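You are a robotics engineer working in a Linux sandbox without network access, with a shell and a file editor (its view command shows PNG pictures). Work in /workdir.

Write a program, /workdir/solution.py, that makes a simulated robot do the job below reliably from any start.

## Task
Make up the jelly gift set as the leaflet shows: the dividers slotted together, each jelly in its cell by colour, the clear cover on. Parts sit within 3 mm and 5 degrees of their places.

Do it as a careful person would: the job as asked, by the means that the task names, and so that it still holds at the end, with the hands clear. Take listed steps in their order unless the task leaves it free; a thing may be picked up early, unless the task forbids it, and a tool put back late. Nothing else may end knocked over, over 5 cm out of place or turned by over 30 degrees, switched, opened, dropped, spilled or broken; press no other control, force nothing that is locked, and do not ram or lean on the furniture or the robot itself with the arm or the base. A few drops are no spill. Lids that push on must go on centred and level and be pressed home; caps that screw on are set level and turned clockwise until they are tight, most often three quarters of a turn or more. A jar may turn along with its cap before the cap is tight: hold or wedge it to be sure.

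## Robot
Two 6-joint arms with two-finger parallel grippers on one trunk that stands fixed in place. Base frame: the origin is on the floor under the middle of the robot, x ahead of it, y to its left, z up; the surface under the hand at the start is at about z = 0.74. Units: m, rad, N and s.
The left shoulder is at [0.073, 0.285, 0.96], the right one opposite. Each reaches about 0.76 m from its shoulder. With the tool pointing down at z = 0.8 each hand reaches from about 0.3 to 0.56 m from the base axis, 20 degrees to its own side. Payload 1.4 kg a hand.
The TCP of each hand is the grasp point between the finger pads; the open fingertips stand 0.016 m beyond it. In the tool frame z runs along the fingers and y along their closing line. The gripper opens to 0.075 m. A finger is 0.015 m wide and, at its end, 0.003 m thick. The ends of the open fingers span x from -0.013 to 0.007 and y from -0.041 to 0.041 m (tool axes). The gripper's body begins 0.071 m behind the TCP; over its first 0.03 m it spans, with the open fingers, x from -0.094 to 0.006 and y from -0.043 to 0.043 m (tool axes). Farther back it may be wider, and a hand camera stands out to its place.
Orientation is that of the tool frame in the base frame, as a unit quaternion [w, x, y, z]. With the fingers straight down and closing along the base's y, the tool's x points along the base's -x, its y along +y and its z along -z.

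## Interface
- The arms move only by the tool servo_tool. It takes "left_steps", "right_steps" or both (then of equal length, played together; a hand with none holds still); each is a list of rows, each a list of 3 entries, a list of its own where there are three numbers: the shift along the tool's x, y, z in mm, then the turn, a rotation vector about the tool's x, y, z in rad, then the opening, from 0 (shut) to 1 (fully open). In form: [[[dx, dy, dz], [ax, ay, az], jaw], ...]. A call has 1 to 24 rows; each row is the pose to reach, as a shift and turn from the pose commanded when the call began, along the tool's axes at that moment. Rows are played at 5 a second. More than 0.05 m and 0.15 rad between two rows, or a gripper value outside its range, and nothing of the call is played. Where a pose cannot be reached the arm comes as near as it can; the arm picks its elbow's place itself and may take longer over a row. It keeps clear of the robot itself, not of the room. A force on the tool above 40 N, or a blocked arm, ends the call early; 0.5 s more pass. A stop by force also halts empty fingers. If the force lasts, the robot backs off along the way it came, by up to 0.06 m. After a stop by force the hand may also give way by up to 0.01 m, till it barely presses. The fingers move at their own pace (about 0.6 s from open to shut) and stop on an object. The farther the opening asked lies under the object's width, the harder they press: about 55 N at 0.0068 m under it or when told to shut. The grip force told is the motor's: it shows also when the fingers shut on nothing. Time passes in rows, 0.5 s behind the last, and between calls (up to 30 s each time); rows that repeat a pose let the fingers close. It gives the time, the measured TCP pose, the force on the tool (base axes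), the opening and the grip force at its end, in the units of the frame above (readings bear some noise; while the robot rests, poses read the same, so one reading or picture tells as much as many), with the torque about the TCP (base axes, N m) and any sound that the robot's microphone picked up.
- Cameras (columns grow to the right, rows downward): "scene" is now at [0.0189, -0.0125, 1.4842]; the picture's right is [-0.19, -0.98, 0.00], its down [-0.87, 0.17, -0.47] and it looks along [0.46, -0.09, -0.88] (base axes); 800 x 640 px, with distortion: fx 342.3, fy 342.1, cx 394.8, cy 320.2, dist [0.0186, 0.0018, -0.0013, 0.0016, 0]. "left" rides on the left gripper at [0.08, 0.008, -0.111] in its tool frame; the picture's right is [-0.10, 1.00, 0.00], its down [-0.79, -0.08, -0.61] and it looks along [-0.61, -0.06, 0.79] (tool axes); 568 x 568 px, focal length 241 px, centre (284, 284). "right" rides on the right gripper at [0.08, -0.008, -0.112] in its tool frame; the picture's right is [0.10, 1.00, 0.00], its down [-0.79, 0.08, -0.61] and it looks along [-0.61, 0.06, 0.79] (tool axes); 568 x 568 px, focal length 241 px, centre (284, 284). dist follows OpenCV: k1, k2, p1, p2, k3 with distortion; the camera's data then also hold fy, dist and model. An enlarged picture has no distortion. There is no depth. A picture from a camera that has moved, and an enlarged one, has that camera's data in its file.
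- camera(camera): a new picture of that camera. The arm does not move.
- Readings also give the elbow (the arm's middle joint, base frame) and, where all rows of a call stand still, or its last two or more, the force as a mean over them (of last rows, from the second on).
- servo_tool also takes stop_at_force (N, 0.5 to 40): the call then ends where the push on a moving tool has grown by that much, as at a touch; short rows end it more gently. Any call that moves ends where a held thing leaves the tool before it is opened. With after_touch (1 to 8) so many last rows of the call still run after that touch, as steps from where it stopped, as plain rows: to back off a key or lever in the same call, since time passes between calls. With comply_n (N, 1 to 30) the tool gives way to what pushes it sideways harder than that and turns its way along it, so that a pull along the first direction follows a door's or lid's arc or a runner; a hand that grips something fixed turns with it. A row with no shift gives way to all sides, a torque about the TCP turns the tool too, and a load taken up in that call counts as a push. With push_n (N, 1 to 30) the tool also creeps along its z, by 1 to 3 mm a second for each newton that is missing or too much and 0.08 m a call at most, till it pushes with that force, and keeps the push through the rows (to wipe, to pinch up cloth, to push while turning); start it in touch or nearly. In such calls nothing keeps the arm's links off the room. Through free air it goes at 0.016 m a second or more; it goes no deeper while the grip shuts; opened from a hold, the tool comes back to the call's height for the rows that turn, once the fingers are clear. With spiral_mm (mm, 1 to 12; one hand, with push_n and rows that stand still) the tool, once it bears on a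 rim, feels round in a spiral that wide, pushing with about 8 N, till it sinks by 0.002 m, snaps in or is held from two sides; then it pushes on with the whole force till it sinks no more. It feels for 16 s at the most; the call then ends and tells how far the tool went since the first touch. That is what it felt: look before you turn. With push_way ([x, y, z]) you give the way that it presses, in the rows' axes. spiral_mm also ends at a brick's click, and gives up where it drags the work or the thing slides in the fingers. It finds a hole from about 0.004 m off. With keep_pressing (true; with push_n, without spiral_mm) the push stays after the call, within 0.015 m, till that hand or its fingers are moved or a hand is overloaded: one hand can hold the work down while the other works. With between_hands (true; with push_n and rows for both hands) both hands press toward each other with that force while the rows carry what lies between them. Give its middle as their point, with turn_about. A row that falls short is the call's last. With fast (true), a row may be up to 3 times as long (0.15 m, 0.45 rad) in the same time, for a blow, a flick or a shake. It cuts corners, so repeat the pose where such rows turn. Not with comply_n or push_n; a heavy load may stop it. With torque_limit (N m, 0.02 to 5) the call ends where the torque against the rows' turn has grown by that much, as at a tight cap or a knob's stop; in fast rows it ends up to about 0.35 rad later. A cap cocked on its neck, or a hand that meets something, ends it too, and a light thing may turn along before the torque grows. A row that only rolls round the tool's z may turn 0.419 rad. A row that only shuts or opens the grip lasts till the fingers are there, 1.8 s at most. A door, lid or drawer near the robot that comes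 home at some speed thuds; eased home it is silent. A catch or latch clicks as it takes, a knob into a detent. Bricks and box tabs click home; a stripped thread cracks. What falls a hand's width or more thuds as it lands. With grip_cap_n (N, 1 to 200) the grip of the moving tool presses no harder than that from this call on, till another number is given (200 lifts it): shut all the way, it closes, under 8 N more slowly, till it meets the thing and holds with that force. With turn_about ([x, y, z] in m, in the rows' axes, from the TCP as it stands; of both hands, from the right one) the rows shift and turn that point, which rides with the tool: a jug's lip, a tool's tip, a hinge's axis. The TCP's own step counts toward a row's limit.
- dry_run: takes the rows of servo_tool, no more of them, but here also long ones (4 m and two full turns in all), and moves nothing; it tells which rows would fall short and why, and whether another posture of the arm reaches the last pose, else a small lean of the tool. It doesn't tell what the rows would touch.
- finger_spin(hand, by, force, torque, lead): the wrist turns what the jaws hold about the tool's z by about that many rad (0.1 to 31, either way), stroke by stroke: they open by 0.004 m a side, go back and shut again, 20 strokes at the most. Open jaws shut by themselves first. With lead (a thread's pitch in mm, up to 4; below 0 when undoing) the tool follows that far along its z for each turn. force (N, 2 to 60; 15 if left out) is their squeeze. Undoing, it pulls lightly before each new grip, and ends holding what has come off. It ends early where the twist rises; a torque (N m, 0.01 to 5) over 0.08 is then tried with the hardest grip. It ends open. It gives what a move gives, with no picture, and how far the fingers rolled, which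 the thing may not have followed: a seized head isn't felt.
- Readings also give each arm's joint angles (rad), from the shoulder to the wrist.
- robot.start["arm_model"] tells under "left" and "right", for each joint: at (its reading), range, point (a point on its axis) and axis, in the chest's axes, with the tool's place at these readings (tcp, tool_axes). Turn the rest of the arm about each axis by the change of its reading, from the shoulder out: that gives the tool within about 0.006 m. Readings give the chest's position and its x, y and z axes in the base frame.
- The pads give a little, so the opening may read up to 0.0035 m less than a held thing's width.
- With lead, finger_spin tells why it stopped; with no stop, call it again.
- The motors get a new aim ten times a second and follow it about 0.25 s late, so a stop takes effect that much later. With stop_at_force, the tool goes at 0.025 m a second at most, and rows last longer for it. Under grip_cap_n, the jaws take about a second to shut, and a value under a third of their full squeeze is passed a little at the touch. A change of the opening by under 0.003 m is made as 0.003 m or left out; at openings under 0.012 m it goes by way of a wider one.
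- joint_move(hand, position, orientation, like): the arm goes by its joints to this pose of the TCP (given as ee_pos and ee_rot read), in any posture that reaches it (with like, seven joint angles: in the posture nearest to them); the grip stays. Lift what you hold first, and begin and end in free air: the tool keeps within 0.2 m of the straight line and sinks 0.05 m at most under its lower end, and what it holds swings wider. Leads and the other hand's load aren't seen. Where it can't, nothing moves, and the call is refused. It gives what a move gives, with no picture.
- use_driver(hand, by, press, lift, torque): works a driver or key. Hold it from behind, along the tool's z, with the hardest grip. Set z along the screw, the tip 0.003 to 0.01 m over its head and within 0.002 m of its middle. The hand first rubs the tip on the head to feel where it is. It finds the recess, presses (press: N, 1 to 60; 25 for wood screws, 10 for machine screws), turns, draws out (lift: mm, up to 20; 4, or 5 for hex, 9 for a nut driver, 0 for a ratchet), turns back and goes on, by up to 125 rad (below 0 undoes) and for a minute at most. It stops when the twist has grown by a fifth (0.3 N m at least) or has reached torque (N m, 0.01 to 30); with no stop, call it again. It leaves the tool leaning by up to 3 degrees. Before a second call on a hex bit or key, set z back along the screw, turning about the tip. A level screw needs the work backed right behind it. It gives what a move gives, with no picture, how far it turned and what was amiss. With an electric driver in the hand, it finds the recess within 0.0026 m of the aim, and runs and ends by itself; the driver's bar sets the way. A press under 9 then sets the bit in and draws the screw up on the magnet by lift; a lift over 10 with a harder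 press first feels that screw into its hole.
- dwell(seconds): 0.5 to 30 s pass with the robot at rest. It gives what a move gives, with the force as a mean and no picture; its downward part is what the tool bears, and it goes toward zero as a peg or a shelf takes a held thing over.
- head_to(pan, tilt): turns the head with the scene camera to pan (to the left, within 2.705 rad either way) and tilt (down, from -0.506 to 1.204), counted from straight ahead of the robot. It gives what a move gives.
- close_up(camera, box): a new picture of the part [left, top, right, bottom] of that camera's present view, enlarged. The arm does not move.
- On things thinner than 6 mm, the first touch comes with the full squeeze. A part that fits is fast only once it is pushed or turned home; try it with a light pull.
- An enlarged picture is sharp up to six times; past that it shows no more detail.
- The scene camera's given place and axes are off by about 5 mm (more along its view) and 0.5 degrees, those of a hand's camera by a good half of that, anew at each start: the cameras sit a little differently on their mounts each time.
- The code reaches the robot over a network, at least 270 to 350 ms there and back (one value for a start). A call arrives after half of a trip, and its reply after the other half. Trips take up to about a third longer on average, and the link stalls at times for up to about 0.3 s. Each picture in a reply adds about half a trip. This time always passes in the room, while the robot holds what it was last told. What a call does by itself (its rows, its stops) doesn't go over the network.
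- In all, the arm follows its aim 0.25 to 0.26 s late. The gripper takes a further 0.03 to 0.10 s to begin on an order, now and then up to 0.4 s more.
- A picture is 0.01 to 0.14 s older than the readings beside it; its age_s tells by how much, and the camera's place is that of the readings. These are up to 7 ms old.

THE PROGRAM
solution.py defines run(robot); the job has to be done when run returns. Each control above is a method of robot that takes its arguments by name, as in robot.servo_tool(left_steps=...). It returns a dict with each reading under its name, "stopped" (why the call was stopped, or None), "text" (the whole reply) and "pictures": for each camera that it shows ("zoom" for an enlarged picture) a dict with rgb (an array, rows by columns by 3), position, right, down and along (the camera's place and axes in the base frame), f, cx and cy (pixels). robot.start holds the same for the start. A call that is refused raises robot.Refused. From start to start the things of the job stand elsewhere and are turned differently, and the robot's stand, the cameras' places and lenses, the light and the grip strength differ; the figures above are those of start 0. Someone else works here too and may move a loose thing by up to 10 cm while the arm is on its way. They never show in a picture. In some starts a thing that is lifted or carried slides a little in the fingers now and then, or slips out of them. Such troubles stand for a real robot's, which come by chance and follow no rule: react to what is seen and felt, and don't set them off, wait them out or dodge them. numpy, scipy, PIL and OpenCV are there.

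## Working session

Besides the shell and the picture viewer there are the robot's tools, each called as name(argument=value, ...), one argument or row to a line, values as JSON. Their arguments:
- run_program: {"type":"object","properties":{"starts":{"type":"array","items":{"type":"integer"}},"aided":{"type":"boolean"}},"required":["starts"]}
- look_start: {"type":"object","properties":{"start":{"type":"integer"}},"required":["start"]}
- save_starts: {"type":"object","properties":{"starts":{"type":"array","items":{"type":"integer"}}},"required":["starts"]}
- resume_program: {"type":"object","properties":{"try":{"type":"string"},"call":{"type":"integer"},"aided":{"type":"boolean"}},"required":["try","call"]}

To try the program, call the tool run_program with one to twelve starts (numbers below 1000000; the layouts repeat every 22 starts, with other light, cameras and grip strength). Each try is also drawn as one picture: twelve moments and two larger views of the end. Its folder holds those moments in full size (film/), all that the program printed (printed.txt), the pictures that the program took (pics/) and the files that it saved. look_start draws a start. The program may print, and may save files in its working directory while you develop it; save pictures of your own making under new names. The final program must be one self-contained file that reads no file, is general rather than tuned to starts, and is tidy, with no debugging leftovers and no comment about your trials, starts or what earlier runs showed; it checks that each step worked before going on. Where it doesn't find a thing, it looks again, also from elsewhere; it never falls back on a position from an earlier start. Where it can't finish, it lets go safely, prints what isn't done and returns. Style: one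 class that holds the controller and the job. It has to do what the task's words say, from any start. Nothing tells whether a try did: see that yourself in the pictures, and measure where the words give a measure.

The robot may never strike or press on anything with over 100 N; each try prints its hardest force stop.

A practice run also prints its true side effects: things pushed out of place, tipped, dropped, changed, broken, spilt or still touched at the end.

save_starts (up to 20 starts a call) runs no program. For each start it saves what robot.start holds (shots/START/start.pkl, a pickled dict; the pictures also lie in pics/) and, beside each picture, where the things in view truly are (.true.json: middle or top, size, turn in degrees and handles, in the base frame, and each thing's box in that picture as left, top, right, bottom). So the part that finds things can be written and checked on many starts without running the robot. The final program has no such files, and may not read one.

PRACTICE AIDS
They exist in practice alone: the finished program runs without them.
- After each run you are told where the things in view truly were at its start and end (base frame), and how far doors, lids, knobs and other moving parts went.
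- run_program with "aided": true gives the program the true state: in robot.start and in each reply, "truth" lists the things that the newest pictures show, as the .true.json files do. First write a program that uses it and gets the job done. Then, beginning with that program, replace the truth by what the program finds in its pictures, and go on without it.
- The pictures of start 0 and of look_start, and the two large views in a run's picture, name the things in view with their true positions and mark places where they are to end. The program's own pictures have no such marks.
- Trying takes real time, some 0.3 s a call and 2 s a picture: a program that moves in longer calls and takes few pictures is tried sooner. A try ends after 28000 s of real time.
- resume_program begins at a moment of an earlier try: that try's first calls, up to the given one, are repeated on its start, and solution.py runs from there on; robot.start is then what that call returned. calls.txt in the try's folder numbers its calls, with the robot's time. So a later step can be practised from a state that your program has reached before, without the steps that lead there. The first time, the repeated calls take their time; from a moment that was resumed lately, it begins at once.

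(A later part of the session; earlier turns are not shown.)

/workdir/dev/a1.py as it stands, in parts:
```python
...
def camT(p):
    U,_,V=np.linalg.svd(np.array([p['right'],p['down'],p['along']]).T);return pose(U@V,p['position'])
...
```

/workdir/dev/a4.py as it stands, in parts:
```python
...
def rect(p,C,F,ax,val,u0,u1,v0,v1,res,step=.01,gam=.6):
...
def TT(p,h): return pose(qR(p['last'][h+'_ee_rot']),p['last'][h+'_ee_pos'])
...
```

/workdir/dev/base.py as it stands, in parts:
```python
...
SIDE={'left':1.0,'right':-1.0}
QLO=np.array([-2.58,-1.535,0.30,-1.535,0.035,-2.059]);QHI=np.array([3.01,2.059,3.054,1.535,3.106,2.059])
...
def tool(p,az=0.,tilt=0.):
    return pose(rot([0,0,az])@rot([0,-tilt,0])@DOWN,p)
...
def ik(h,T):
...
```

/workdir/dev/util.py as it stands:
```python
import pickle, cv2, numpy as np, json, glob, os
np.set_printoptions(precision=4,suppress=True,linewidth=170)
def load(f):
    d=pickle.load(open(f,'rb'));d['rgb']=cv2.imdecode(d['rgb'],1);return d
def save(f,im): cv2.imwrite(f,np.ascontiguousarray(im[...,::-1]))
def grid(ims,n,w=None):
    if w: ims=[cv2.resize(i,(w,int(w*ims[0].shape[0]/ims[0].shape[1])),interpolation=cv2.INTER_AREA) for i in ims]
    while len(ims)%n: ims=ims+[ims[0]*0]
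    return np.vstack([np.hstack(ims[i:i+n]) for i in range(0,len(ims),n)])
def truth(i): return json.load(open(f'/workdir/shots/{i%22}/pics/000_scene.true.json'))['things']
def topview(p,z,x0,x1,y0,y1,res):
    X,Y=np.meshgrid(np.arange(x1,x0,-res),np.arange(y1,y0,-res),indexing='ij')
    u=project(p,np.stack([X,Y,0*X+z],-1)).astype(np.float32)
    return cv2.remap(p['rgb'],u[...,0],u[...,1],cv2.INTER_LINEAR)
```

run_program(
  starts=[11,12,13,14,15,16,17,18,19,20,21],
  aided=true,
)

```text
start 11: the program ran to its end; ended at 45 s after 34 calls; force stops 0; side effects: none; picture: runs/008_start11/film.png
truly, at the start (base frame, m): wooden gift tray middle [0.536, -0.053, 0.757], turned -18.0 degrees; long divider middle [0.304, -0.025, 0.762], turned -96.0 degrees; long divider middle [0.34, -0.029, 0.762], turned -96.0 degrees; short divider middle [0.283, 0.21, 0.762], turned -92.0 degrees; short divider middle [0.319, 0.209, 0.762], turned -92.0 degrees; short divider middle [0.355, 0.208, 0.762], turned -92.0 degrees; orange jelly middle [0.324, -0.318, 0.762], turned -82.0 degrees; purple jelly middle [0.322, -0.226, 0.762], turned -113.0 degrees; green jelly middle [0.608, -0.276, 0.762], turned 122.0 degrees; pink jelly middle [0.318, -0.424, 0.762], turned -94.0 degrees; yellow jelly middle [0.684, -0.313, 0.762], turned 1.0 degrees; red jelly middle [0.532, -0.312, 0.762], turned -69.0 degrees; red jelly middle [0.457, -0.481, 0.762], turned -126.0 degrees; yellow jelly middle [0.456, -0.397, 0.762], turned -92.0 degrees; pink jelly middle [0.453, -0.239, 0.762], turned 0.0 degrees; green jelly middle [0.387, -0.419, 0.762], turned 92.0 degrees
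truly, at the end (base frame, m): wooden gift tray middle [0.536, -0.053, 0.757], turned -18.0 degrees; long divider middle [0.304, -0.025, 0.762], turned -96.0 degrees; long divider middle [0.34, -0.029, 0.762], turned -96.0 degrees; short divider middle [0.283, 0.21, 0.762], turned -92.0 degrees; short divider middle [0.319, 0.209, 0.762], turned -92.0 degrees; short divider middle [0.355, 0.208, 0.762], turned -92.0 degrees; orange jelly middle [0.324, -0.318, 0.762], turned -82.0 degrees; purple jelly middle [0.322, -0.226, 0.762], turned -113.0 degrees; green jelly middle [0.608, -0.276, 0.762], turned 122.0 degrees; pink jelly middle [0.318, -0.424, 0.762], turned -94.0 degrees; yellow jelly middle [0.684, -0.313, 0.762], turned 1.0 degrees; red jelly middle [0.532, -0.312, 0.762], turned -69.0 degrees; red jelly middle [0.457, -0.481, 0.762], turned -126.0 degrees; yellow jelly middle [0.456, -0.397, 0.762], turned -92.0 degrees; pink jelly middle [0.453, -0.239, 0.762], turned 0.0 degrees; green jelly middle [0.387, -0.419, 0.762], turned 92.0 degrees

start 12: the program ran to its end; ended at 41 s after 34 calls; force stops 0; side effects: none; picture: runs/008_start12/film.png
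truly, at the start (base frame, m): wooden gift tray middle [0.524, -0.079, 0.757], turned -93.0 degrees; long divider middle [0.316, -0.011, 0.762], turned -75.0 degrees; long divider middle [0.351, -0.001, 0.762], turned -75.0 degrees; short divider middle [0.279, 0.246, 0.762], turned -92.0 degrees; short divider middle [0.315, 0.245, 0.762], turned -92.0 degrees; short divider middle [0.351, 0.244, 0.762], turned -92.0 degrees; orange jelly middle [0.322, -0.311, 0.762], turned -27.0 degrees; purple jelly middle [0.343, -0.206, 0.762], turned -66.0 degrees; green jelly middle [0.534, -0.252, 0.762], turned -101.0 degrees; pink jelly middle [0.324, -0.388, 0.762], turned 105.0 degrees; red jelly middle [0.652, -0.314, 0.762], turned -71.0 degrees; red jelly middle [0.447, -0.491, 0.762], turned -71.0 degrees; yellow jelly middle [0.5, -0.413, 0.762], turned 3.0 degrees; pink jelly middle [0.467, -0.256, 0.762], turned -94.0 degrees; green jelly middle [0.366, -0.5, 0.762], turned -2.0 degrees; purple jelly middle [0.415, -0.333, 0.762], turned -100.0 degrees
truly, at the end (base frame, m): wooden gift tray middle [0.524, -0.079, 0.757], turned -93.0 degrees; long divider middle [0.316, -0.011, 0.762], turned -75.0 degrees; long divider middle [0.351, -0.001, 0.762], turned -75.0 degrees; short divider middle [0.279, 0.246, 0.762], turned -92.0 degrees; short divider middle [0.315, 0.245, 0.762], turned -92.0 degrees; short divider middle [0.351, 0.244, 0.762], turned -92.0 degrees; orange jelly middle [0.322, -0.311, 0.762], turned -27.0 degrees; purple jelly middle [0.343, -0.206, 0.762], turned -66.0 degrees; green jelly middle [0.534, -0.252, 0.762], turned -101.0 degrees; pink jelly middle [0.324, -0.388, 0.762], turned 105.0 degrees; yellow jelly middle [0.627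, -0.433, 0.762], turned -33.0 degrees; red jelly middle [0.652, -0.314, 0.762], turned -71.0 degrees; red jelly middle [0.447, -0.491, 0.762], turned -71.0 degrees; yellow jelly middle [0.5, -0.413, 0.762], turned 3.0 degrees; pink jelly middle [0.467, -0.256, 0.762], turned -94.0 degrees; green jelly middle [0.366, -0.5, 0.762], turned -2.0 degrees

start 13: the program ran to its end; ended at 41 s after 34 calls; force stops 0; side effects: none; picture: runs/008_start13/film.png
truly, at the start (base frame, m): wooden gift tray middle [0.633, -0.082, 0.757], turned 90.0 degrees; long divider middle [0.42, -0.053, 0.762], turned -116.0 degrees; long divider middle [0.452, -0.068, 0.762], turned -116.0 degrees; short divider middle [0.349, 0.166, 0.762], turned -76.0 degrees; short divider middle [0.384, 0.175, 0.762], turned -76.0 degrees; short divider middle [0.419, 0.184, 0.762], turned -76.0 degrees; orange jelly middle [0.414, -0.366, 0.762], turned -73.0 degrees; purple jelly middle [0.386, -0.236, 0.762], turned -89.0 degrees; green jelly middle [0.66, -0.254, 0.762], turned 4.0 degrees; pink jelly middle [0.344, -0.385, 0.762], turned 169.0 degrees; yellow jelly middle [0.595, -0.476, 0.762], turned 64.0 degrees; red jelly middle [0.588, -0.288, 0.762], turned -101.0 degrees; red jelly middle [0.42, -0.468, 0.762], turned -28.0 degrees; yellow jelly middle [0.511, -0.503, 0.762], turned -103.0 degrees; pink jelly middle [0.503, -0.276, 0.762], turned -98.0 degrees; green jelly middle [0.44, -0.549, 0.762], turned 168.0 degrees
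truly, at the end (base frame, m): wooden gift tray middle [0.633, -0.082, 0.757], turned 90.0 degrees; long divider middle [0.42, -0.053, 0.762], turned -116.0 degrees; long divider middle [0.452, -0.068, 0.762], turned -116.0 degrees; short divider middle [0.349, 0.166, 0.762], turned -76.0 degrees; short divider middle [0.384, 0.175, 0.762], turned -76.0 degrees; short divider middle [0.419, 0.184, 0.762], turned -76.0 degrees; orange jelly middle [0.414, -0.366, 0.762], turned -73.0 degrees; purple jelly middle [0.386, -0.236, 0.762], turned -89.0 degrees; green jelly middle [0.66, -0.254, 0.762], turned 4.0 degrees; pink jelly middle [0.344, -0.385, 0.762], turned 169.0 degrees; yellow jelly middle [0.595, -0.476, 0.762], turned 64.0 degrees; red jelly middle [0.588, -0.288, 0.762], turned -101.0 degrees; red jelly middle [0.42, -0.468, 0.762], turned -28.0 degrees; yellow jelly middle [0.511, -0.503, 0.762], turned -103.0 degrees; pink jelly middle [0.503, -0.276, 0.762], turned -98.0 degrees; green jelly middle [0.44, -0.549, 0.762], turned 168.0 degrees

start 14: the program ran to its end; ended at 46 s after 34 calls; force stops 0; side effects: none; picture: runs/008_start14/film.png
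truly, at the start (base frame, m): wooden gift tray middle [0.537, -0.103, 0.757], turned -90.0 degrees; long divider middle [0.308, -0.03, 0.762], turned -69.0 degrees; long divider middle [0.341, -0.017, 0.762], turned -69.0 degrees; short divider middle [0.322, 0.207, 0.762], turned -88.0 degrees; short divider middle [0.358, 0.209, 0.762], turned -88.0 degrees; short divider middle [0.394, 0.21, 0.762], turned -88.0 degrees; orange jelly middle [0.294, -0.367, 0.762], turned -76.0 degrees; purple jelly middle [0.332, -0.272, 0.762], turned 109.0 degrees; green jelly middle [0.51, -0.32, 0.762], turned -117.0 degrees; pink jelly middle [0.321, -0.461, 0.762], turned -83.0 degrees; yellow jelly middle [0.538, -0.455, 0.762], turned -79.0 degrees; red jelly middle [0.641, -0.402, 0.762], turned -66.0 degrees; red jelly middle [0.431, -0.541, 0.762], turned -103.0 degrees; yellow jelly middle [0.442, -0.461, 0.762], turned -111.0 degrees; pink jelly middle [0.426, -0.294, 0.762], turned -100.0 degrees; green jelly middle [0.353, -0.544, 0.762], turned -99.0 degrees
truly, at the end (base frame, m): wooden gift tray middle [0.537, -0.103, 0.757], turned -90.0 degrees; long divider middle [0.308, -0.03, 0.762], turned -69.0 degrees; long divider middle [0.341, -0.017, 0.762], turned -69.0 degrees; short divider middle [0.322, 0.207, 0.762], turned -88.0 degrees; short divider middle [0.358, 0.209, 0.762], turned -88.0 degrees; short divider middle [0.394, 0.21, 0.762], turned -88.0 degrees; orange jelly middle [0.294, -0.367, 0.762], turned -76.0 degrees; purple jelly middle [0.332, -0.272, 0.762], turned 109.0 degrees; green jelly middle [0.51, -0.32, 0.762], turned -117.0 degrees; pink jelly middle [0.321, -0.461, 0.762], turned -83.0 degrees; yellow jelly middle [0.538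, -0.455, 0.762], turned -79.0 degrees; red jelly middle [0.641, -0.402, 0.762], turned -66.0 degrees; red jelly middle [0.431, -0.541, 0.762], turned -103.0 degrees; yellow jelly middle [0.442, -0.461, 0.762], turned -111.0 degrees; pink jelly middle [0.426, -0.294, 0.762], turned -100.0 degrees; green jelly middle [0.353, -0.544, 0.762], turned -99.0 degrees

start 15: the program ran to its end; ended at 42 s after 34 calls; force stops 0; side effects: none; picture: runs/008_start15/film.png
truly, at the start (base frame, m): wooden gift tray middle [0.491, -0.043, 0.757], turned -93.0 degrees; long divider middle [0.312, -0.037, 0.762], turned -89.0 degrees; long divider middle [0.348, -0.036, 0.762], turned -89.0 degrees; short divider middle [0.287, 0.269, 0.762], turned -84.0 degrees; short divider middle [0.323, 0.273, 0.762], turned -84.0 degrees; short divider middle [0.359, 0.277, 0.762], turned -84.0 degrees; orange jelly middle [0.413, -0.327, 0.762], turned -89.0 degrees; purple jelly middle [0.329, -0.266, 0.762], turned 20.0 degrees; green jelly middle [0.648, -0.113, 0.762], turned 178.0 degrees; pink jelly middle [0.324, -0.362, 0.762], turned -65.0 degrees; yellow jelly middle [0.708, -0.414, 0.762], turned 139.0 degrees; red jelly middle [0.641, -0.251, 0.762], turned 2.0 degrees; red jelly middle [0.425, -0.499, 0.762], turned -104.0 degrees; yellow jelly middle [0.447, -0.416, 0.762], turned -92.0 degrees; pink jelly middle [0.479, -0.232, 0.762], turned 64.0 degrees; green jelly middle [0.344, -0.445, 0.762], turned -108.0 degrees
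truly, at the end (base frame, m): wooden gift tray middle [0.491, -0.043, 0.757], turned -93.0 degrees; long divider middle [0.312, -0.037, 0.762], turned -89.0 degrees; long divider middle [0.348, -0.036, 0.762], turned -89.0 degrees; short divider middle [0.287, 0.269, 0.762], turned -84.0 degrees; short divider middle [0.323, 0.273, 0.762], turned -84.0 degrees; orange jelly middle [0.413, -0.327, 0.762], turned -89.0 degrees; purple jelly middle [0.329, -0.266, 0.762], turned 20.0 degrees; green jelly middle [0.648, -0.113, 0.762], turned 178.0 degrees; pink jelly middle [0.324, -0.362, 0.762], turned -65.0 degrees; yellow jelly middle [0.708, -0.414, 0.762], turned 139.0 degrees; red jelly middle [0.641, -0.251, 0.762], turned 2.0 degrees; red jelly middle [0.425, -0.499, 0.762], turned -104.0 degrees; yellow jelly middle [0.447, -0.416, 0.762], turned -92.0 degrees; pink jelly middle [0.479, -0.232, 0.762], turned 64.0 degrees; green jelly middle [0.344, -0.445, 0.762], turned -108.0 degrees; purple jelly middle [0.555, -0.276, 0.762], turned -66.0 degrees

start 16: the program ran to its end; ended at 41 s after 34 calls; force stops 0; side effects: none; picture: runs/008_start16/film.png
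truly, at the start (base frame, m): wooden gift tray middle [0.602, -0.032, 0.757], turned -84.0 degrees; long divider middle [0.332, -0.036, 0.762], turned -88.0 degrees; long divider middle [0.368, -0.034, 0.762], turned -88.0 degrees; short divider middle [0.365, 0.178, 0.762], turned -87.0 degrees; short divider middle [0.401, 0.18, 0.762], turned -87.0 degrees; short divider middle [0.437, 0.182, 0.762], turned -87.0 degrees; orange jelly middle [0.352, -0.303, 0.762], turned -23.0 degrees; purple jelly middle [0.381, -0.217, 0.762], turned 19.0 degrees; green jelly middle [0.613, -0.231, 0.762], turned -139.0 degrees; pink jelly middle [0.396, -0.389, 0.762], turned -97.0 degrees; yellow jelly middle [0.692, -0.287, 0.762], turned -114.0 degrees; red jelly middle [0.748, -0.378, 0.762], turned 3.0 degrees; red jelly middle [0.491, -0.509, 0.762], turned 10.0 degrees; yellow jelly middle [0.511, -0.414, 0.762], turned -65.0 degrees; pink jelly middle [0.454, -0.215, 0.762], turned -76.0 degrees; green jelly middle [0.407, -0.519, 0.762], turned -55.0 degrees
truly, at the end (base frame, m): wooden gift tray middle [0.602, -0.032, 0.757], turned -84.0 degrees; long divider middle [0.332, -0.036, 0.762], turned -88.0 degrees; long divider middle [0.368, -0.034, 0.762], turned -88.0 degrees; short divider middle [0.365, 0.178, 0.762], turned -87.0 degrees; short divider middle [0.401, 0.18, 0.762], turned -87.0 degrees; short divider middle [0.437, 0.182, 0.762], turned -87.0 degrees; orange jelly middle [0.352, -0.303, 0.762], turned -23.0 degrees; purple jelly middle [0.381, -0.217, 0.762], turned 19.0 degrees; green jelly middle [0.613, -0.231, 0.762], turned -139.0 degrees; pink jelly middle [0.396, -0.389, 0.762], turned -97.0 degrees; yellow jelly middle [0.692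, -0.287, 0.762], turned -114.0 degrees; red jelly middle [0.748, -0.378, 0.762], turned 3.0 degrees; red jelly middle [0.491, -0.509, 0.762], turned 10.0 degrees; yellow jelly middle [0.511, -0.414, 0.762], turned -65.0 degrees; pink jelly middle [0.454, -0.215, 0.762], turned -76.0 degrees; green jelly middle [0.407, -0.519, 0.762], turned -55.0 degrees

start 17: the program ran to its end; ended at 44 s after 34 calls; force stops 0; side effects: none; picture: runs/008_start17/film.png
truly, at the start (base frame, m): wooden gift tray middle [0.52, -0.135, 0.757], turned -83.0 degrees; long divider middle [0.338, -0.05, 0.762], turned -96.0 degrees; long divider middle [0.374, -0.054, 0.762], turned -96.0 degrees; short divider middle [0.286, 0.167, 0.762], turned -94.0 degrees; short divider middle [0.322, 0.165, 0.762], turned -94.0 degrees; short divider middle [0.358, 0.162, 0.762], turned -94.0 degrees; orange jelly middle [0.366, -0.422, 0.762], turned -76.0 degrees; purple jelly middle [0.339, -0.257, 0.762], turned -95.0 degrees; green jelly middle [0.635, -0.341, 0.762], turned -43.0 degrees; pink jelly middle [0.299, -0.499, 0.762], turned -79.0 degrees; yellow jelly middle [0.626, -0.507, 0.762], turned 60.0 degrees; red jelly middle [0.552, -0.366, 0.762], turned -164.0 degrees; red jelly middle [0.455, -0.595, 0.762], turned -152.0 degrees; yellow jelly middle [0.505, -0.521, 0.762], turned -2.0 degrees; pink jelly middle [0.393, -0.343, 0.762], turned -108.0 degrees; green jelly middle [0.432, -0.497, 0.762], turned -124.0 degrees
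truly, at the end (base frame, m): wooden gift tray middle [0.52, -0.135, 0.757], turned -83.0 degrees; long divider middle [0.338, -0.05, 0.762], turned -96.0 degrees; long divider middle [0.374, -0.054, 0.762], turned -96.0 degrees; short divider middle [0.286, 0.167, 0.762], turned -94.0 degrees; short divider middle [0.322, 0.165, 0.762], turned -94.0 degrees; short divider middle [0.358, 0.162, 0.762], turned -94.0 degrees; orange jelly middle [0.366, -0.422, 0.762], turned -76.0 degrees; purple jelly middle [0.339, -0.257, 0.762], turned -95.0 degrees; green jelly middle [0.635, -0.341, 0.762], turned -43.0 degrees; pink jelly middle [0.299, -0.499, 0.762], turned -79.0 degrees; yellow jelly middle [0.626, -0.507, 0.762], turned 60.0 degrees; red jelly middle [0.552, -0.366, 0.762], turned -164.0 degrees; red jelly middle [0.455, -0.595, 0.762], turned -152.0 degrees; yellow jelly middle [0.505, -0.521, 0.762], turned -2.0 degrees; pink jelly middle [0.393, -0.343, 0.762], turned -108.0 degrees; green jelly middle [0.432, -0.497, 0.762], turned -124.0 degrees

start 18: the program ran to its end; ended at 42 s after 34 calls; force stops 0; side effects: none; picture: runs/008_start18/film.png
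truly, at the start (base frame, m): wooden gift tray middle [0.551, -0.011, 0.757], turned -94.0 degrees; long divider middle [0.354, -0.042, 0.762], turned -99.0 degrees; long divider middle [0.39, -0.048, 0.762], turned -99.0 degrees; short divider middle [0.348, 0.253, 0.762], turned -81.0 degrees; short divider middle [0.383, 0.258, 0.762], turned -81.0 degrees; short divider middle [0.419, 0.264, 0.762], turned -81.0 degrees; orange jelly middle [0.349, -0.28, 0.762], turned -104.0 degrees; purple jelly middle [0.388, -0.206, 0.762], turned -95.0 degrees; green jelly middle [0.701, -0.226, 0.762], turned 111.0 degrees; pink jelly middle [0.421, -0.395, 0.762], turned -105.0 degrees; yellow jelly middle [0.697, -0.336, 0.762], turned -154.0 degrees; red jelly middle [0.611, -0.197, 0.762], turned -69.0 degrees; red jelly middle [0.584, -0.326, 0.762], turned -117.0 degrees; yellow jelly middle [0.504, -0.382, 0.762], turned -58.0 degrees; pink jelly middle [0.53, -0.196, 0.762], turned 162.0 degrees; green jelly middle [0.341, -0.397, 0.762], turned -65.0 degrees
truly, at the end (base frame, m): wooden gift tray middle [0.551, -0.011, 0.757], turned -94.0 degrees; long divider middle [0.354, -0.042, 0.762], turned -99.0 degrees; long divider middle [0.39, -0.048, 0.762], turned -99.0 degrees; short divider middle [0.348, 0.253, 0.762], turned -81.0 degrees; short divider middle [0.383, 0.258, 0.762], turned -81.0 degrees; short divider middle [0.419, 0.264, 0.762], turned -81.0 degrees; orange jelly middle [0.349, -0.28, 0.762], turned -104.0 degrees; purple jelly middle [0.388, -0.206, 0.762], turned -95.0 degrees; green jelly middle [0.701, -0.226, 0.762], turned 111.0 degrees; pink jelly middle [0.421, -0.395, 0.762], turned -105.0 degrees; yellow jelly middle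 [0.697, -0.336, 0.762], turned -154.0 degrees; red jelly middle [0.611, -0.197, 0.762], turned -69.0 degrees; red jelly middle [0.584, -0.326, 0.762], turned -117.0 degrees; yellow jelly middle [0.504, -0.382, 0.762], turned -58.0 degrees; pink jelly middle [0.53, -0.196, 0.762], turned 162.0 degrees; green jelly middle [0.341, -0.397, 0.762], turned -65.0 degrees

start 19: the program ran to its end; ended at 45 s after 34 calls; force stops 0; side effects: none; picture: runs/008_start19/film.png
truly, at the start (base frame, m): wooden gift tray middle [0.488, -0.059, 0.757], turned -83.0 degrees; long divider middle [0.267, -0.043, 0.762], turned -111.0 degrees; long divider middle [0.301, -0.056, 0.762], turned -111.0 degrees; short divider middle [0.247, 0.238, 0.762], turned -107.0 degrees; short divider middle [0.282, 0.227, 0.762], turned -107.0 degrees; short divider middle [0.316, 0.217, 0.762], turned -107.0 degrees; orange jelly middle [0.314, -0.311, 0.762], turned -97.0 degrees; purple jelly middle [0.299, -0.206, 0.762], turned 70.0 degrees; green jelly middle [0.57, -0.318, 0.762], turned 176.0 degrees; pink jelly middle [0.259, -0.403, 0.762], turned 57.0 degrees; yellow jelly middle [0.484, -0.484, 0.762], turned -176.0 degrees; red jelly middle [0.501, -0.235, 0.762], turned -91.0 degrees; red jelly middle [0.402, -0.495, 0.762], turned -179.0 degrees; yellow jelly middle [0.348, -0.404, 0.762], turned -145.0 degrees; pink jelly middle [0.381, -0.25, 0.762], turned -101.0 degrees; green jelly middle [0.264, -0.478, 0.762], turned 178.0 degrees
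truly, at the end (base frame, m): wooden gift tray middle [0.488, -0.059, 0.757], turned -83.0 degrees; long divider middle [0.267, -0.043, 0.762], turned -111.0 degrees; long divider middle [0.301, -0.056, 0.762], turned -111.0 degrees; short divider middle [0.247, 0.238, 0.762], turned -107.0 degrees; short divider middle [0.282, 0.227, 0.762], turned -107.0 degrees; short divider middle [0.316, 0.217, 0.762], turned -107.0 degrees; orange jelly middle [0.314, -0.311, 0.762], turned -97.0 degrees; purple jelly middle [0.299, -0.206, 0.762], turned 70.0 degrees; green jelly middle [0.57, -0.318, 0.762], turned 176.0 degrees; pink jelly middle [0.259, -0.403, 0.762], turned 57.0 degrees; yellow jelly middle [0.484, -0.484, 0.762], turned -176.0 degrees; red jelly middle [0.501, -0.235, 0.762], turned -91.0 degrees; red jelly middle [0.402, -0.495, 0.762], turned -179.0 degrees; yellow jelly middle [0.348, -0.404, 0.762], turned -145.0 degrees; pink jelly middle [0.381, -0.25, 0.762], turned -101.0 degrees; green jelly middle [0.264, -0.478, 0.762], turned 178.0 degrees

start 20: the program ran to its end; ended at 44 s after 34 calls; force stops 0; side effects: none; picture: runs/008_start20/film.png
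truly, at the start (base frame, m): wooden gift tray middle [0.533, 0.014, 0.757], turned -93.0 degrees; long divider middle [0.312, -0.032, 0.762], turned -106.0 degrees; long divider middle [0.346, -0.041, 0.762], turned -106.0 degrees; short divider middle [0.295, 0.307, 0.762], turned -94.0 degrees; short divider middle [0.331, 0.304, 0.762], turned -94.0 degrees; short divider middle [0.367, 0.301, 0.762], turned -94.0 degrees; orange jelly middle [0.291, -0.221, 0.762], turned -89.0 degrees; purple jelly middle [0.365, -0.194, 0.762], turned -86.0 degrees; green jelly middle [0.628, -0.194, 0.762], turned 42.0 degrees; pink jelly middle [0.334, -0.307, 0.762], turned -55.0 degrees; yellow jelly middle [0.634, -0.3, 0.762], turned -135.0 degrees; red jelly middle [0.539, -0.291, 0.762], turned -66.0 degrees; red jelly middle [0.372, -0.387, 0.762], turned -98.0 degrees; yellow jelly middle [0.446, -0.365, 0.762], turned -55.0 degrees; pink jelly middle [0.544, -0.182, 0.762], turned -93.0 degrees; green jelly middle [0.357, -0.468, 0.762], turned -35.0 degrees
truly, at the end (base frame, m): wooden gift tray middle [0.533, 0.014, 0.757], turned -93.0 degrees; long divider middle [0.312, -0.032, 0.762], turned -106.0 degrees; long divider middle [0.346, -0.041, 0.762], turned -106.0 degrees; short divider middle [0.295, 0.307, 0.762], turned -94.0 degrees; short divider middle [0.331, 0.304, 0.762], turned -94.0 degrees; short divider middle [0.367, 0.301, 0.762], turned -94.0 degrees; orange jelly middle [0.291, -0.221, 0.762], turned -89.0 degrees; purple jelly middle [0.365, -0.194, 0.762], turned -86.0 degrees; green jelly middle [0.628, -0.194, 0.762], turned 42.0 degrees; pink jelly middle [0.334, -0.307, 0.762], turned -55.0 degrees; yellow jelly middle [0.634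, -0.3, 0.762], turned -135.0 degrees; red jelly middle [0.539, -0.291, 0.762], turned -66.0 degrees; red jelly middle [0.372, -0.387, 0.762], turned -98.0 degrees; yellow jelly middle [0.446, -0.365, 0.762], turned -55.0 degrees; pink jelly middle [0.544, -0.182, 0.762], turned -93.0 degrees; green jelly middle [0.357, -0.468, 0.762], turned -35.0 degrees

start 21: the program ran to its end; ended at 46 s after 34 calls; force stops 0; side effects: none; picture: runs/008_start21/film.png
truly, at the start (base frame, m): wooden gift tray middle [0.488, -0.037, 0.757], turned -85.0 degrees; long divider middle [0.298, -0.066, 0.762], turned -82.0 degrees; long divider middle [0.334, -0.061, 0.762], turned -82.0 degrees; short divider middle [0.301, 0.213, 0.762], turned -84.0 degrees; short divider middle [0.337, 0.217, 0.762], turned -84.0 degrees; short divider middle [0.373, 0.22, 0.762], turned -84.0 degrees; orange jelly middle [0.362, -0.326, 0.762], turned 146.0 degrees; purple jelly middle [0.328, -0.243, 0.762], turned 32.0 degrees; green jelly middle [0.649, -0.248, 0.762], turned 177.0 degrees; pink jelly middle [0.284, -0.401, 0.762], turned -92.0 degrees; yellow jelly middle [0.648, -0.42, 0.762], turned 170.0 degrees; red jelly middle [0.542, -0.333, 0.762], turned 142.0 degrees; red jelly middle [0.427, -0.497, 0.762], turned -100.0 degrees; yellow jelly middle [0.511, -0.418, 0.762], turned -130.0 degrees; pink jelly middle [0.448, -0.235, 0.762], turned 30.0 degrees; green jelly middle [0.311, -0.483, 0.762], turned -112.0 degrees
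truly, at the end (base frame, m): wooden gift tray middle [0.488, -0.037, 0.757], turned -85.0 degrees; long divider middle [0.298, -0.066, 0.762], turned -82.0 degrees; long divider middle [0.334, -0.061, 0.762], turned -82.0 degrees; short divider middle [0.301, 0.213, 0.762], turned -84.0 degrees; short divider middle [0.337, 0.217, 0.762], turned -84.0 degrees; short divider middle [0.373, 0.22, 0.762], turned -84.0 degrees; orange jelly middle [0.362, -0.326, 0.762], turned 146.0 degrees; purple jelly middle [0.328, -0.243, 0.762], turned 32.0 degrees; green jelly middle [0.649, -0.248, 0.762], turned 177.0 degrees; pink jelly middle [0.284, -0.401, 0.762], turned -92.0 degrees; yellow jelly middle [0.648, -0.42, 0.762], turned 170.0 degrees; red jelly middle [0.542, -0.333, 0.762], turned 142.0 degrees; red jelly middle [0.427, -0.497, 0.762], turned -100.0 degrees; yellow jelly middle [0.511, -0.418, 0.762], turned -130.0 degrees; pink jelly middle [0.448, -0.235, 0.762], turned 30.0 degrees; green jelly middle [0.311, -0.483, 0.762], turned -112.0 degrees
```

```bash
cd /workdir; mkdir -p sv; for i in $(seq 0 21); do ln -sfn $(ls -d /workdir/runs/00[78]_start$i) sv/$i; done
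python3 -c "
exec(open('dev/base.py').read());exec(open('dev/util.py').read())
ims=[]
for i in range(22):
    p=load(f'sv/{i}/s.pk');im=topview(p,.775,.2,.86,-.66,.5,.0025)
    for yy in(.3,-.3):
        for r in(.6,.68): cv2.circle(im,(int((.5-yy)/.0025),int((.86-.06)/.0025)),int(r/.0025),(0,0,255),1)
    cv2.putText(im,str(i),(5,25),0,.9,(255,0,0),2);ims.append(im)
save('v/a.png',grid(ims,4))
"
```

```text
(no output)
```

View /workdir/v/a.png

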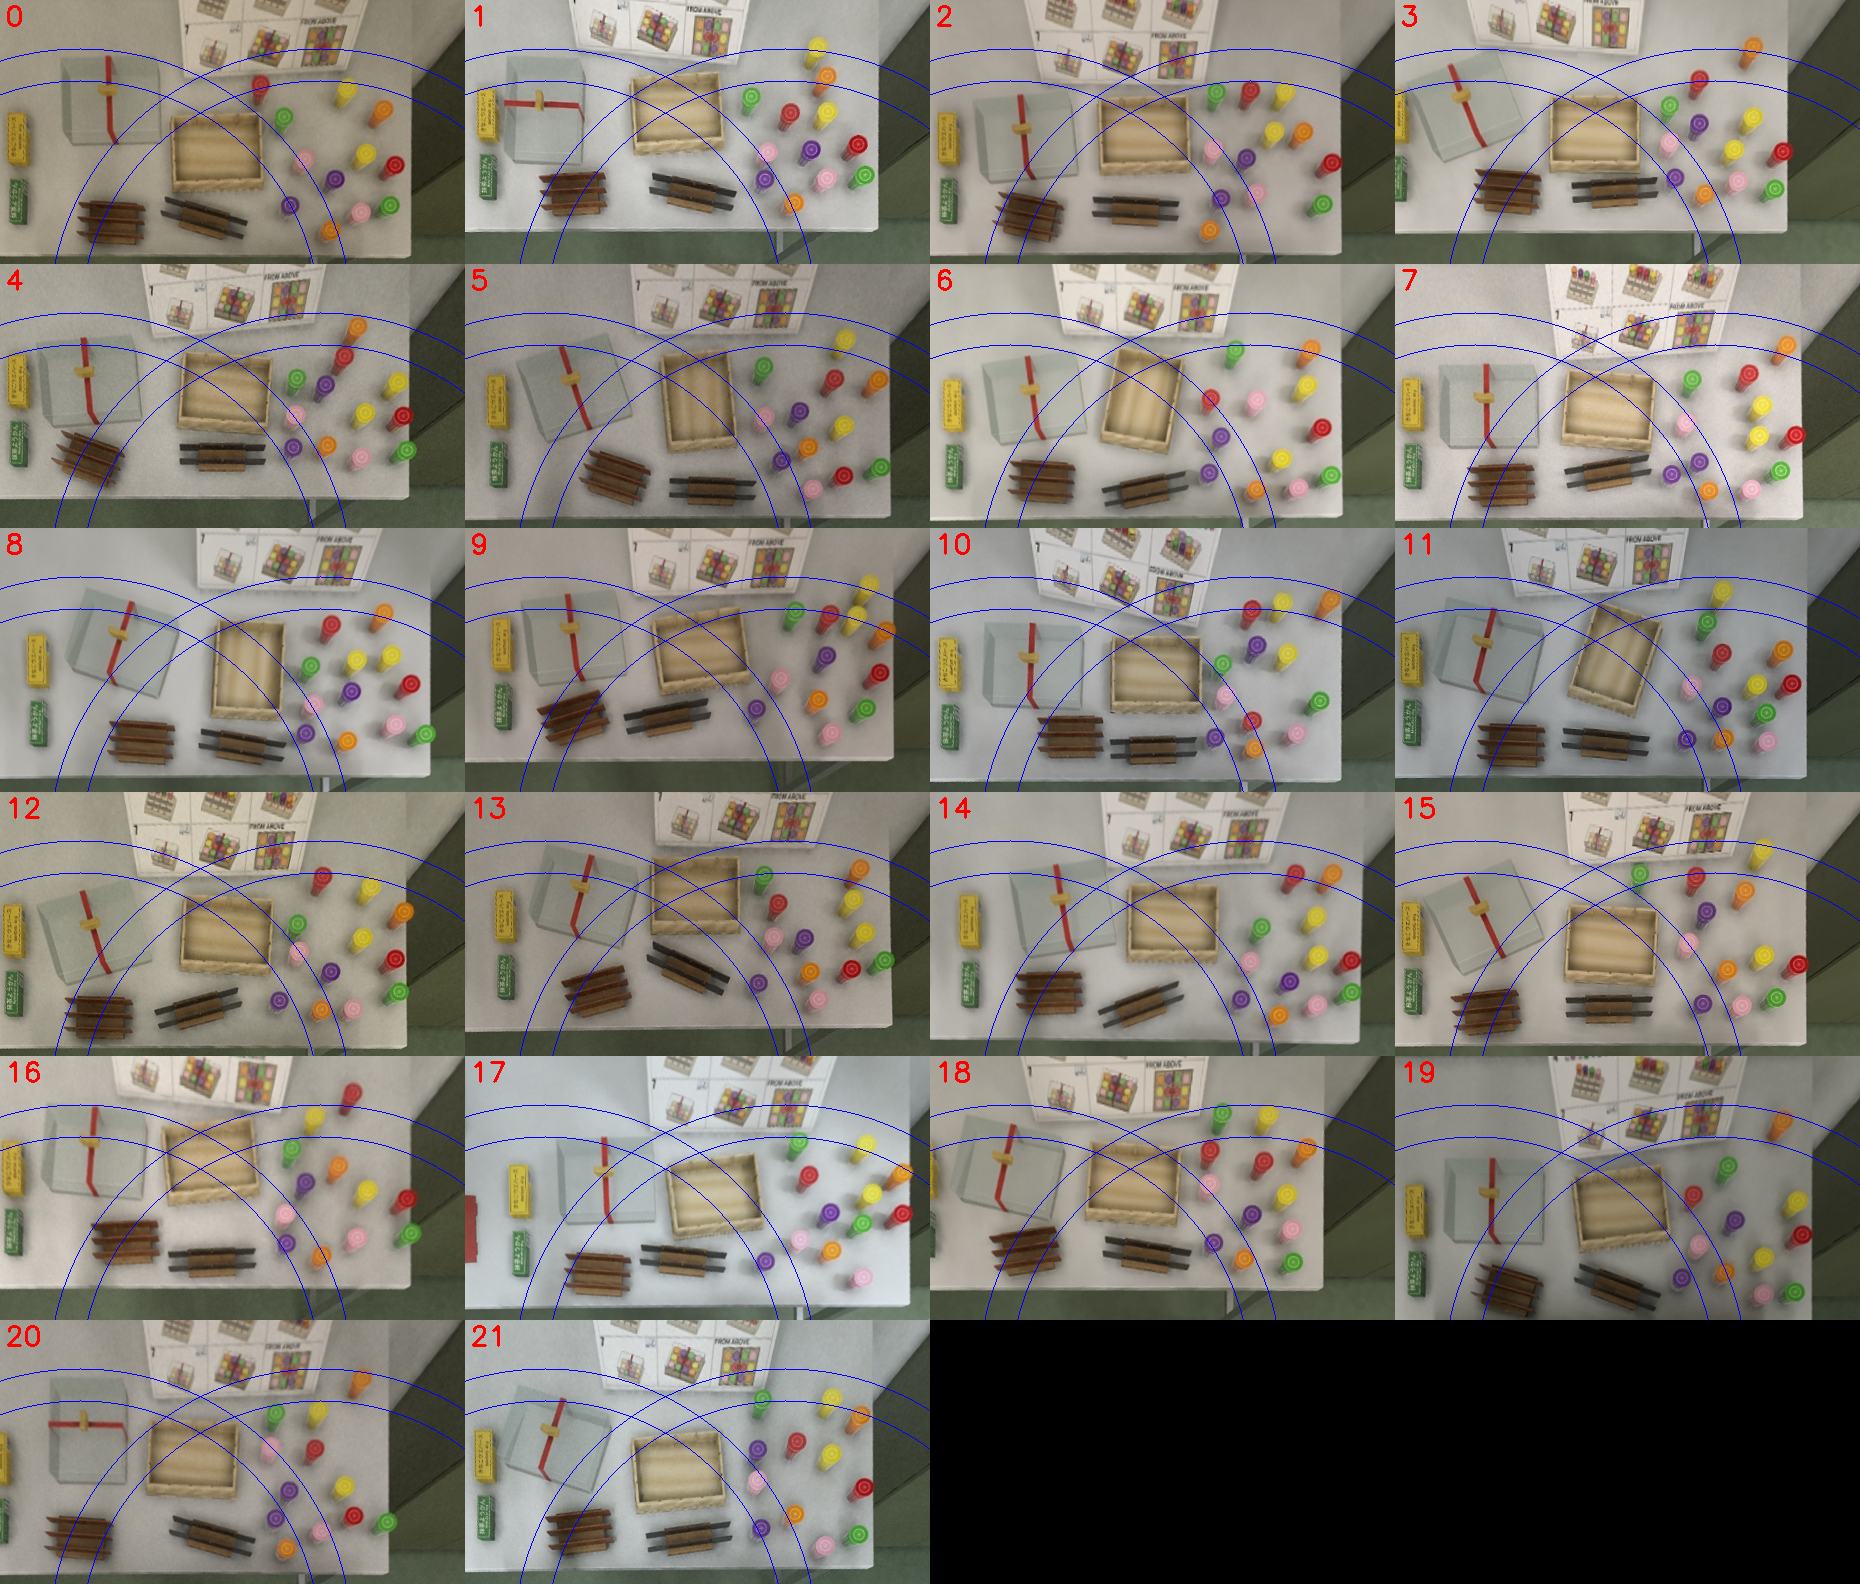

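```bash
cd /workdir
cat > dev/a6.py <<'EOF'
exec(open('dev/a4.py').read().split("if __name__")[0])
d='runs/006_start0/'
p=load(d+'g3.pk');F=TT(p,'right')
a=rect(p,camT(p),F,1,-.008,0,.13,-.16,-.05,.00025)
p=load('sv/7/cover.pk')
save('v/a.png',a)
def margin(h,T):
    q=ik(h,T)
    return -1 if q is None else min((q-QLO-[0,0,.15,0,0,0]).min(),(QHI-q).min())
def place_ok(h,c,yaw,off,tilt):
    best=-1
    for az in(yaw,yaw+np.pi):
        u=np.array([np.cos(az),np.sin(az)]);P=np.array(c)-off*u
        best=max(best,min(margin(h,tool([*P,z],az,tilt)) for z in(.775,.825)))
    return best>.05
for i in range(22):
    t=truth(i);c=np.array(t[0]['centre'][:2]);y=np.radians(t[0]['yaw']);u=np.array([np.cos(y),np.sin(y)]);v=np.array([-u[1],u[0]])
    row=[]
    for kind,cs,yaw,offs,src in(('L',[c+v*.027*k for k in(-1,1)],y,(.027,),t[1:3]),('S',[c+u*.054*k for k in(-1,0,1)],y+np.pi/2,(0,),t[3:6])):
        for cc in cs:
            r=''
            for h in SIDE:
                ok=[a for a in range(-15,60,5) if any(place_ok(h,cc,yaw,o,np.radians(a)) and place_ok(h,src[-1]['centre'][:2],np.radians(src[-1]['yaw']),o,np.radians(a)) for o in offs)]
                r+=h[0]+('%3d'%min(ok,key=abs) if ok else '  -')+' '
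            row.append(kind+':'+r)
    print('%2d'%i,c,'%4d'%t[0]['yaw'],'|'.join(row))
EOF
python3 dev/a6.py
```

```text
Traceback (most recent call last):
  File "/workdir/dev/a6.py", line 1, in <module>
    exec(open('dev/a4.py').read().split("if __name__")[0])
    ~~~~^^^^^^^^^^^^^^^^^^^^^^^^^^^^^^^^^^^^^^^^^^^^^^^^^^
  File "<string>", line 1
    exec(open('dev/a1.py').read().split("
                                        ^
SyntaxError: unterminated string literal (detected at line 1)
```

View /workdir/v/a.png

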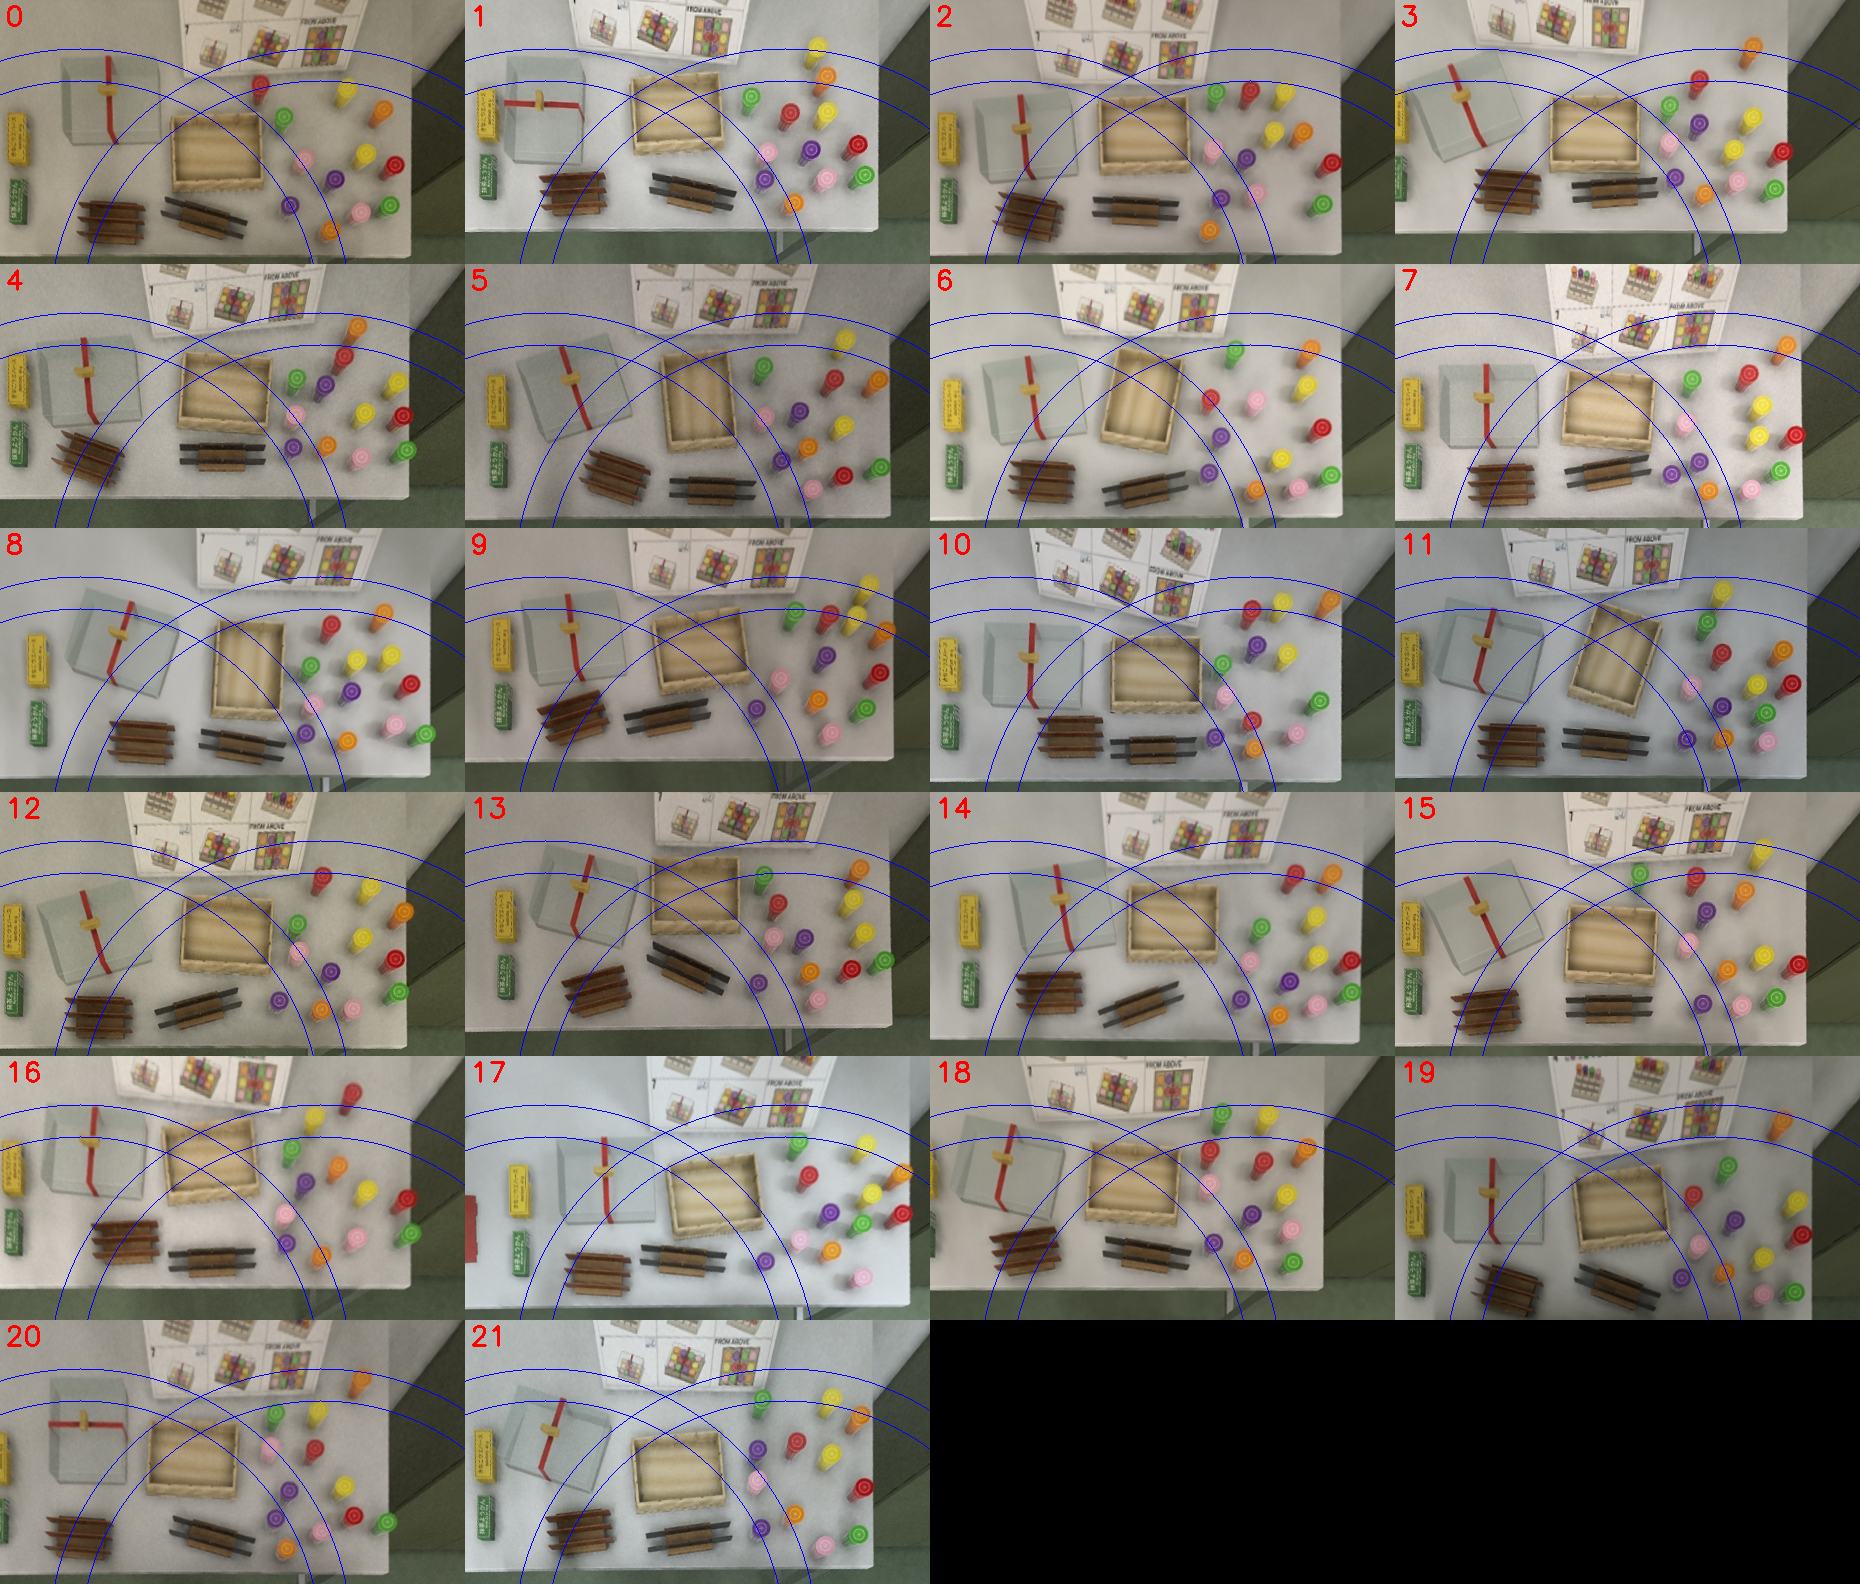

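```bash
cd /workdir; python3 - <<'EOF'
a=open('dev/a1.py').read().split("if __name__")[0]
b=open('dev/a4.py').read().split("\n",1)[1].split("if __name__")[0]
open('dev/lib.py','w').write(a+b)
s=open('dev/a6.py').read().split("\n",1)[1]
open('dev/a6.py','w').write("exec(open('dev/lib.py').read())\n"+s)
EOF
rm v/a.png; python3 dev/a6.py
```

```text
 0 [ 0.501 -0.044]  -88 L:l 15 r  0 |L:l 30 r -5 |S:l 15 r 35 |S:l 25 r 35 |S:l 35 r 35 
 1 [ 0.585 -0.025]  -86 L:l 40 r 40 |L:l  - r  - |S:l 30 r 50 |S:l 40 r 50 |S:l 55 r 50 
 2 [ 0.542 -0.038]  -88 L:l 25 r -5 |L:l 45 r 40 |S:l 25 r 40 |S:l 35 r 40 |S:l 45 r 40 
 3 [0.537 0.004]  -90 L:l 15 r 15 |L:l 40 r 40 |S:l 15 r 45 |S:l 25 r 45 |S:l 35 r 45 
 4 [ 0.555 -0.066]  -94 L:l 40 r 10 |L:l  - r 35 |S:l 30 r 50 |S:l 40 r 50 |S:l 50 r 50 
 5 [ 0.535 -0.097] -175 L:l 35 r 10 |L:l 50 r  5 |S:l  - r  - |S:l 45 r 10 |S:l 30 r 10 
 6 [ 0.541 -0.028]  169 L:l 20 r 25 |L:l 25 r 10 |S:l  - r 45 |S:l 55 r 35 |S:l  0 r 35 
 7 [ 0.518 -0.04 ]  -95 L:l 20 r  0 |L:l 45 r 20 |S:l 20 r 40 |S:l 25 r 40 |S:l 35 r 40 
 8 [ 0.509 -0.125]   -3 L:l 45 r  0 |L:l 30 r  0 |S:l 30 r 20 |S:l 50 r 20 |S:l  - r 20 
 9 [ 0.565 -0.095]  -82 L:l 40 r  0 |L:l 55 r  - |S:l 40 r  - |S:l 55 r  - |S:l  - r  - 
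10 [ 0.509 -0.066]  -90 L:l 20 r  0 |L:l 40 r -5 |S:l 20 r 25 |S:l 30 r 25 |S:l 45 r 25 
11 [ 0.536 -0.053]  -18 L:l 25 r  5 |L:l 20 r 20 |S:l-10 r 30 |S:l  - r 30 |S:l  - r 30 
12 [ 0.524 -0.079]  -93 L:l 30 r  0 |L:l 50 r -5 |S:l 25 r 40 |S:l 35 r 40 |S:l 50 r 40 
13 [ 0.633 -0.082]   90 L:l  - r  - |L:l  - r  - |S:l  - r 45 |S:l  - r 45 |S:l 50 r 45 
14 [ 0.537 -0.103]  -90 L:l 35 r  0 |L:l 55 r-10 |S:l 35 r 40 |S:l 45 r 40 |S:l  - r 40 
15 [ 0.491 -0.043]  -93 L:l 10 r  0 |L:l 30 r 10 |S:l 15 r 50 |S:l 20 r 50 |S:l 30 r 50 
16 [ 0.602 -0.032]  -84 L:l 45 r  - |L:l  - r  - |S:l 35 r 40 |S:l 45 r 40 |S:l  - r 40 
17 [ 0.52  -0.135]  -83 L:l 35 r  0 |L:l 50 r  0 |S:l 40 r 20 |S:l 55 r 20 |S:l  - r 20 
18 [ 0.551 -0.011]  -94 L:l 25 r 20 |L:l  - r 40 |S:l 20 r  - |S:l 30 r  - |S:l 35 r  - 
19 [ 0.488 -0.059]  -83 L:l 15 r  0 |L:l 25 r  0 |S:l 15 r 25 |S:l 25 r 25 |S:l 45 r 25 
20 [0.533 0.014]  -93 L:l 10 r 15 |L:l 40 r 35 |S:l 15 r 55 |S:l 20 r 55 |S:l 30 r 55 
21 [ 0.488 -0.037]  -85 L:l 10 r  0 |L:l 25 r  0 |S:l 10 r 40 |S:l 20 r 40 |S:l 35 r 40 
```

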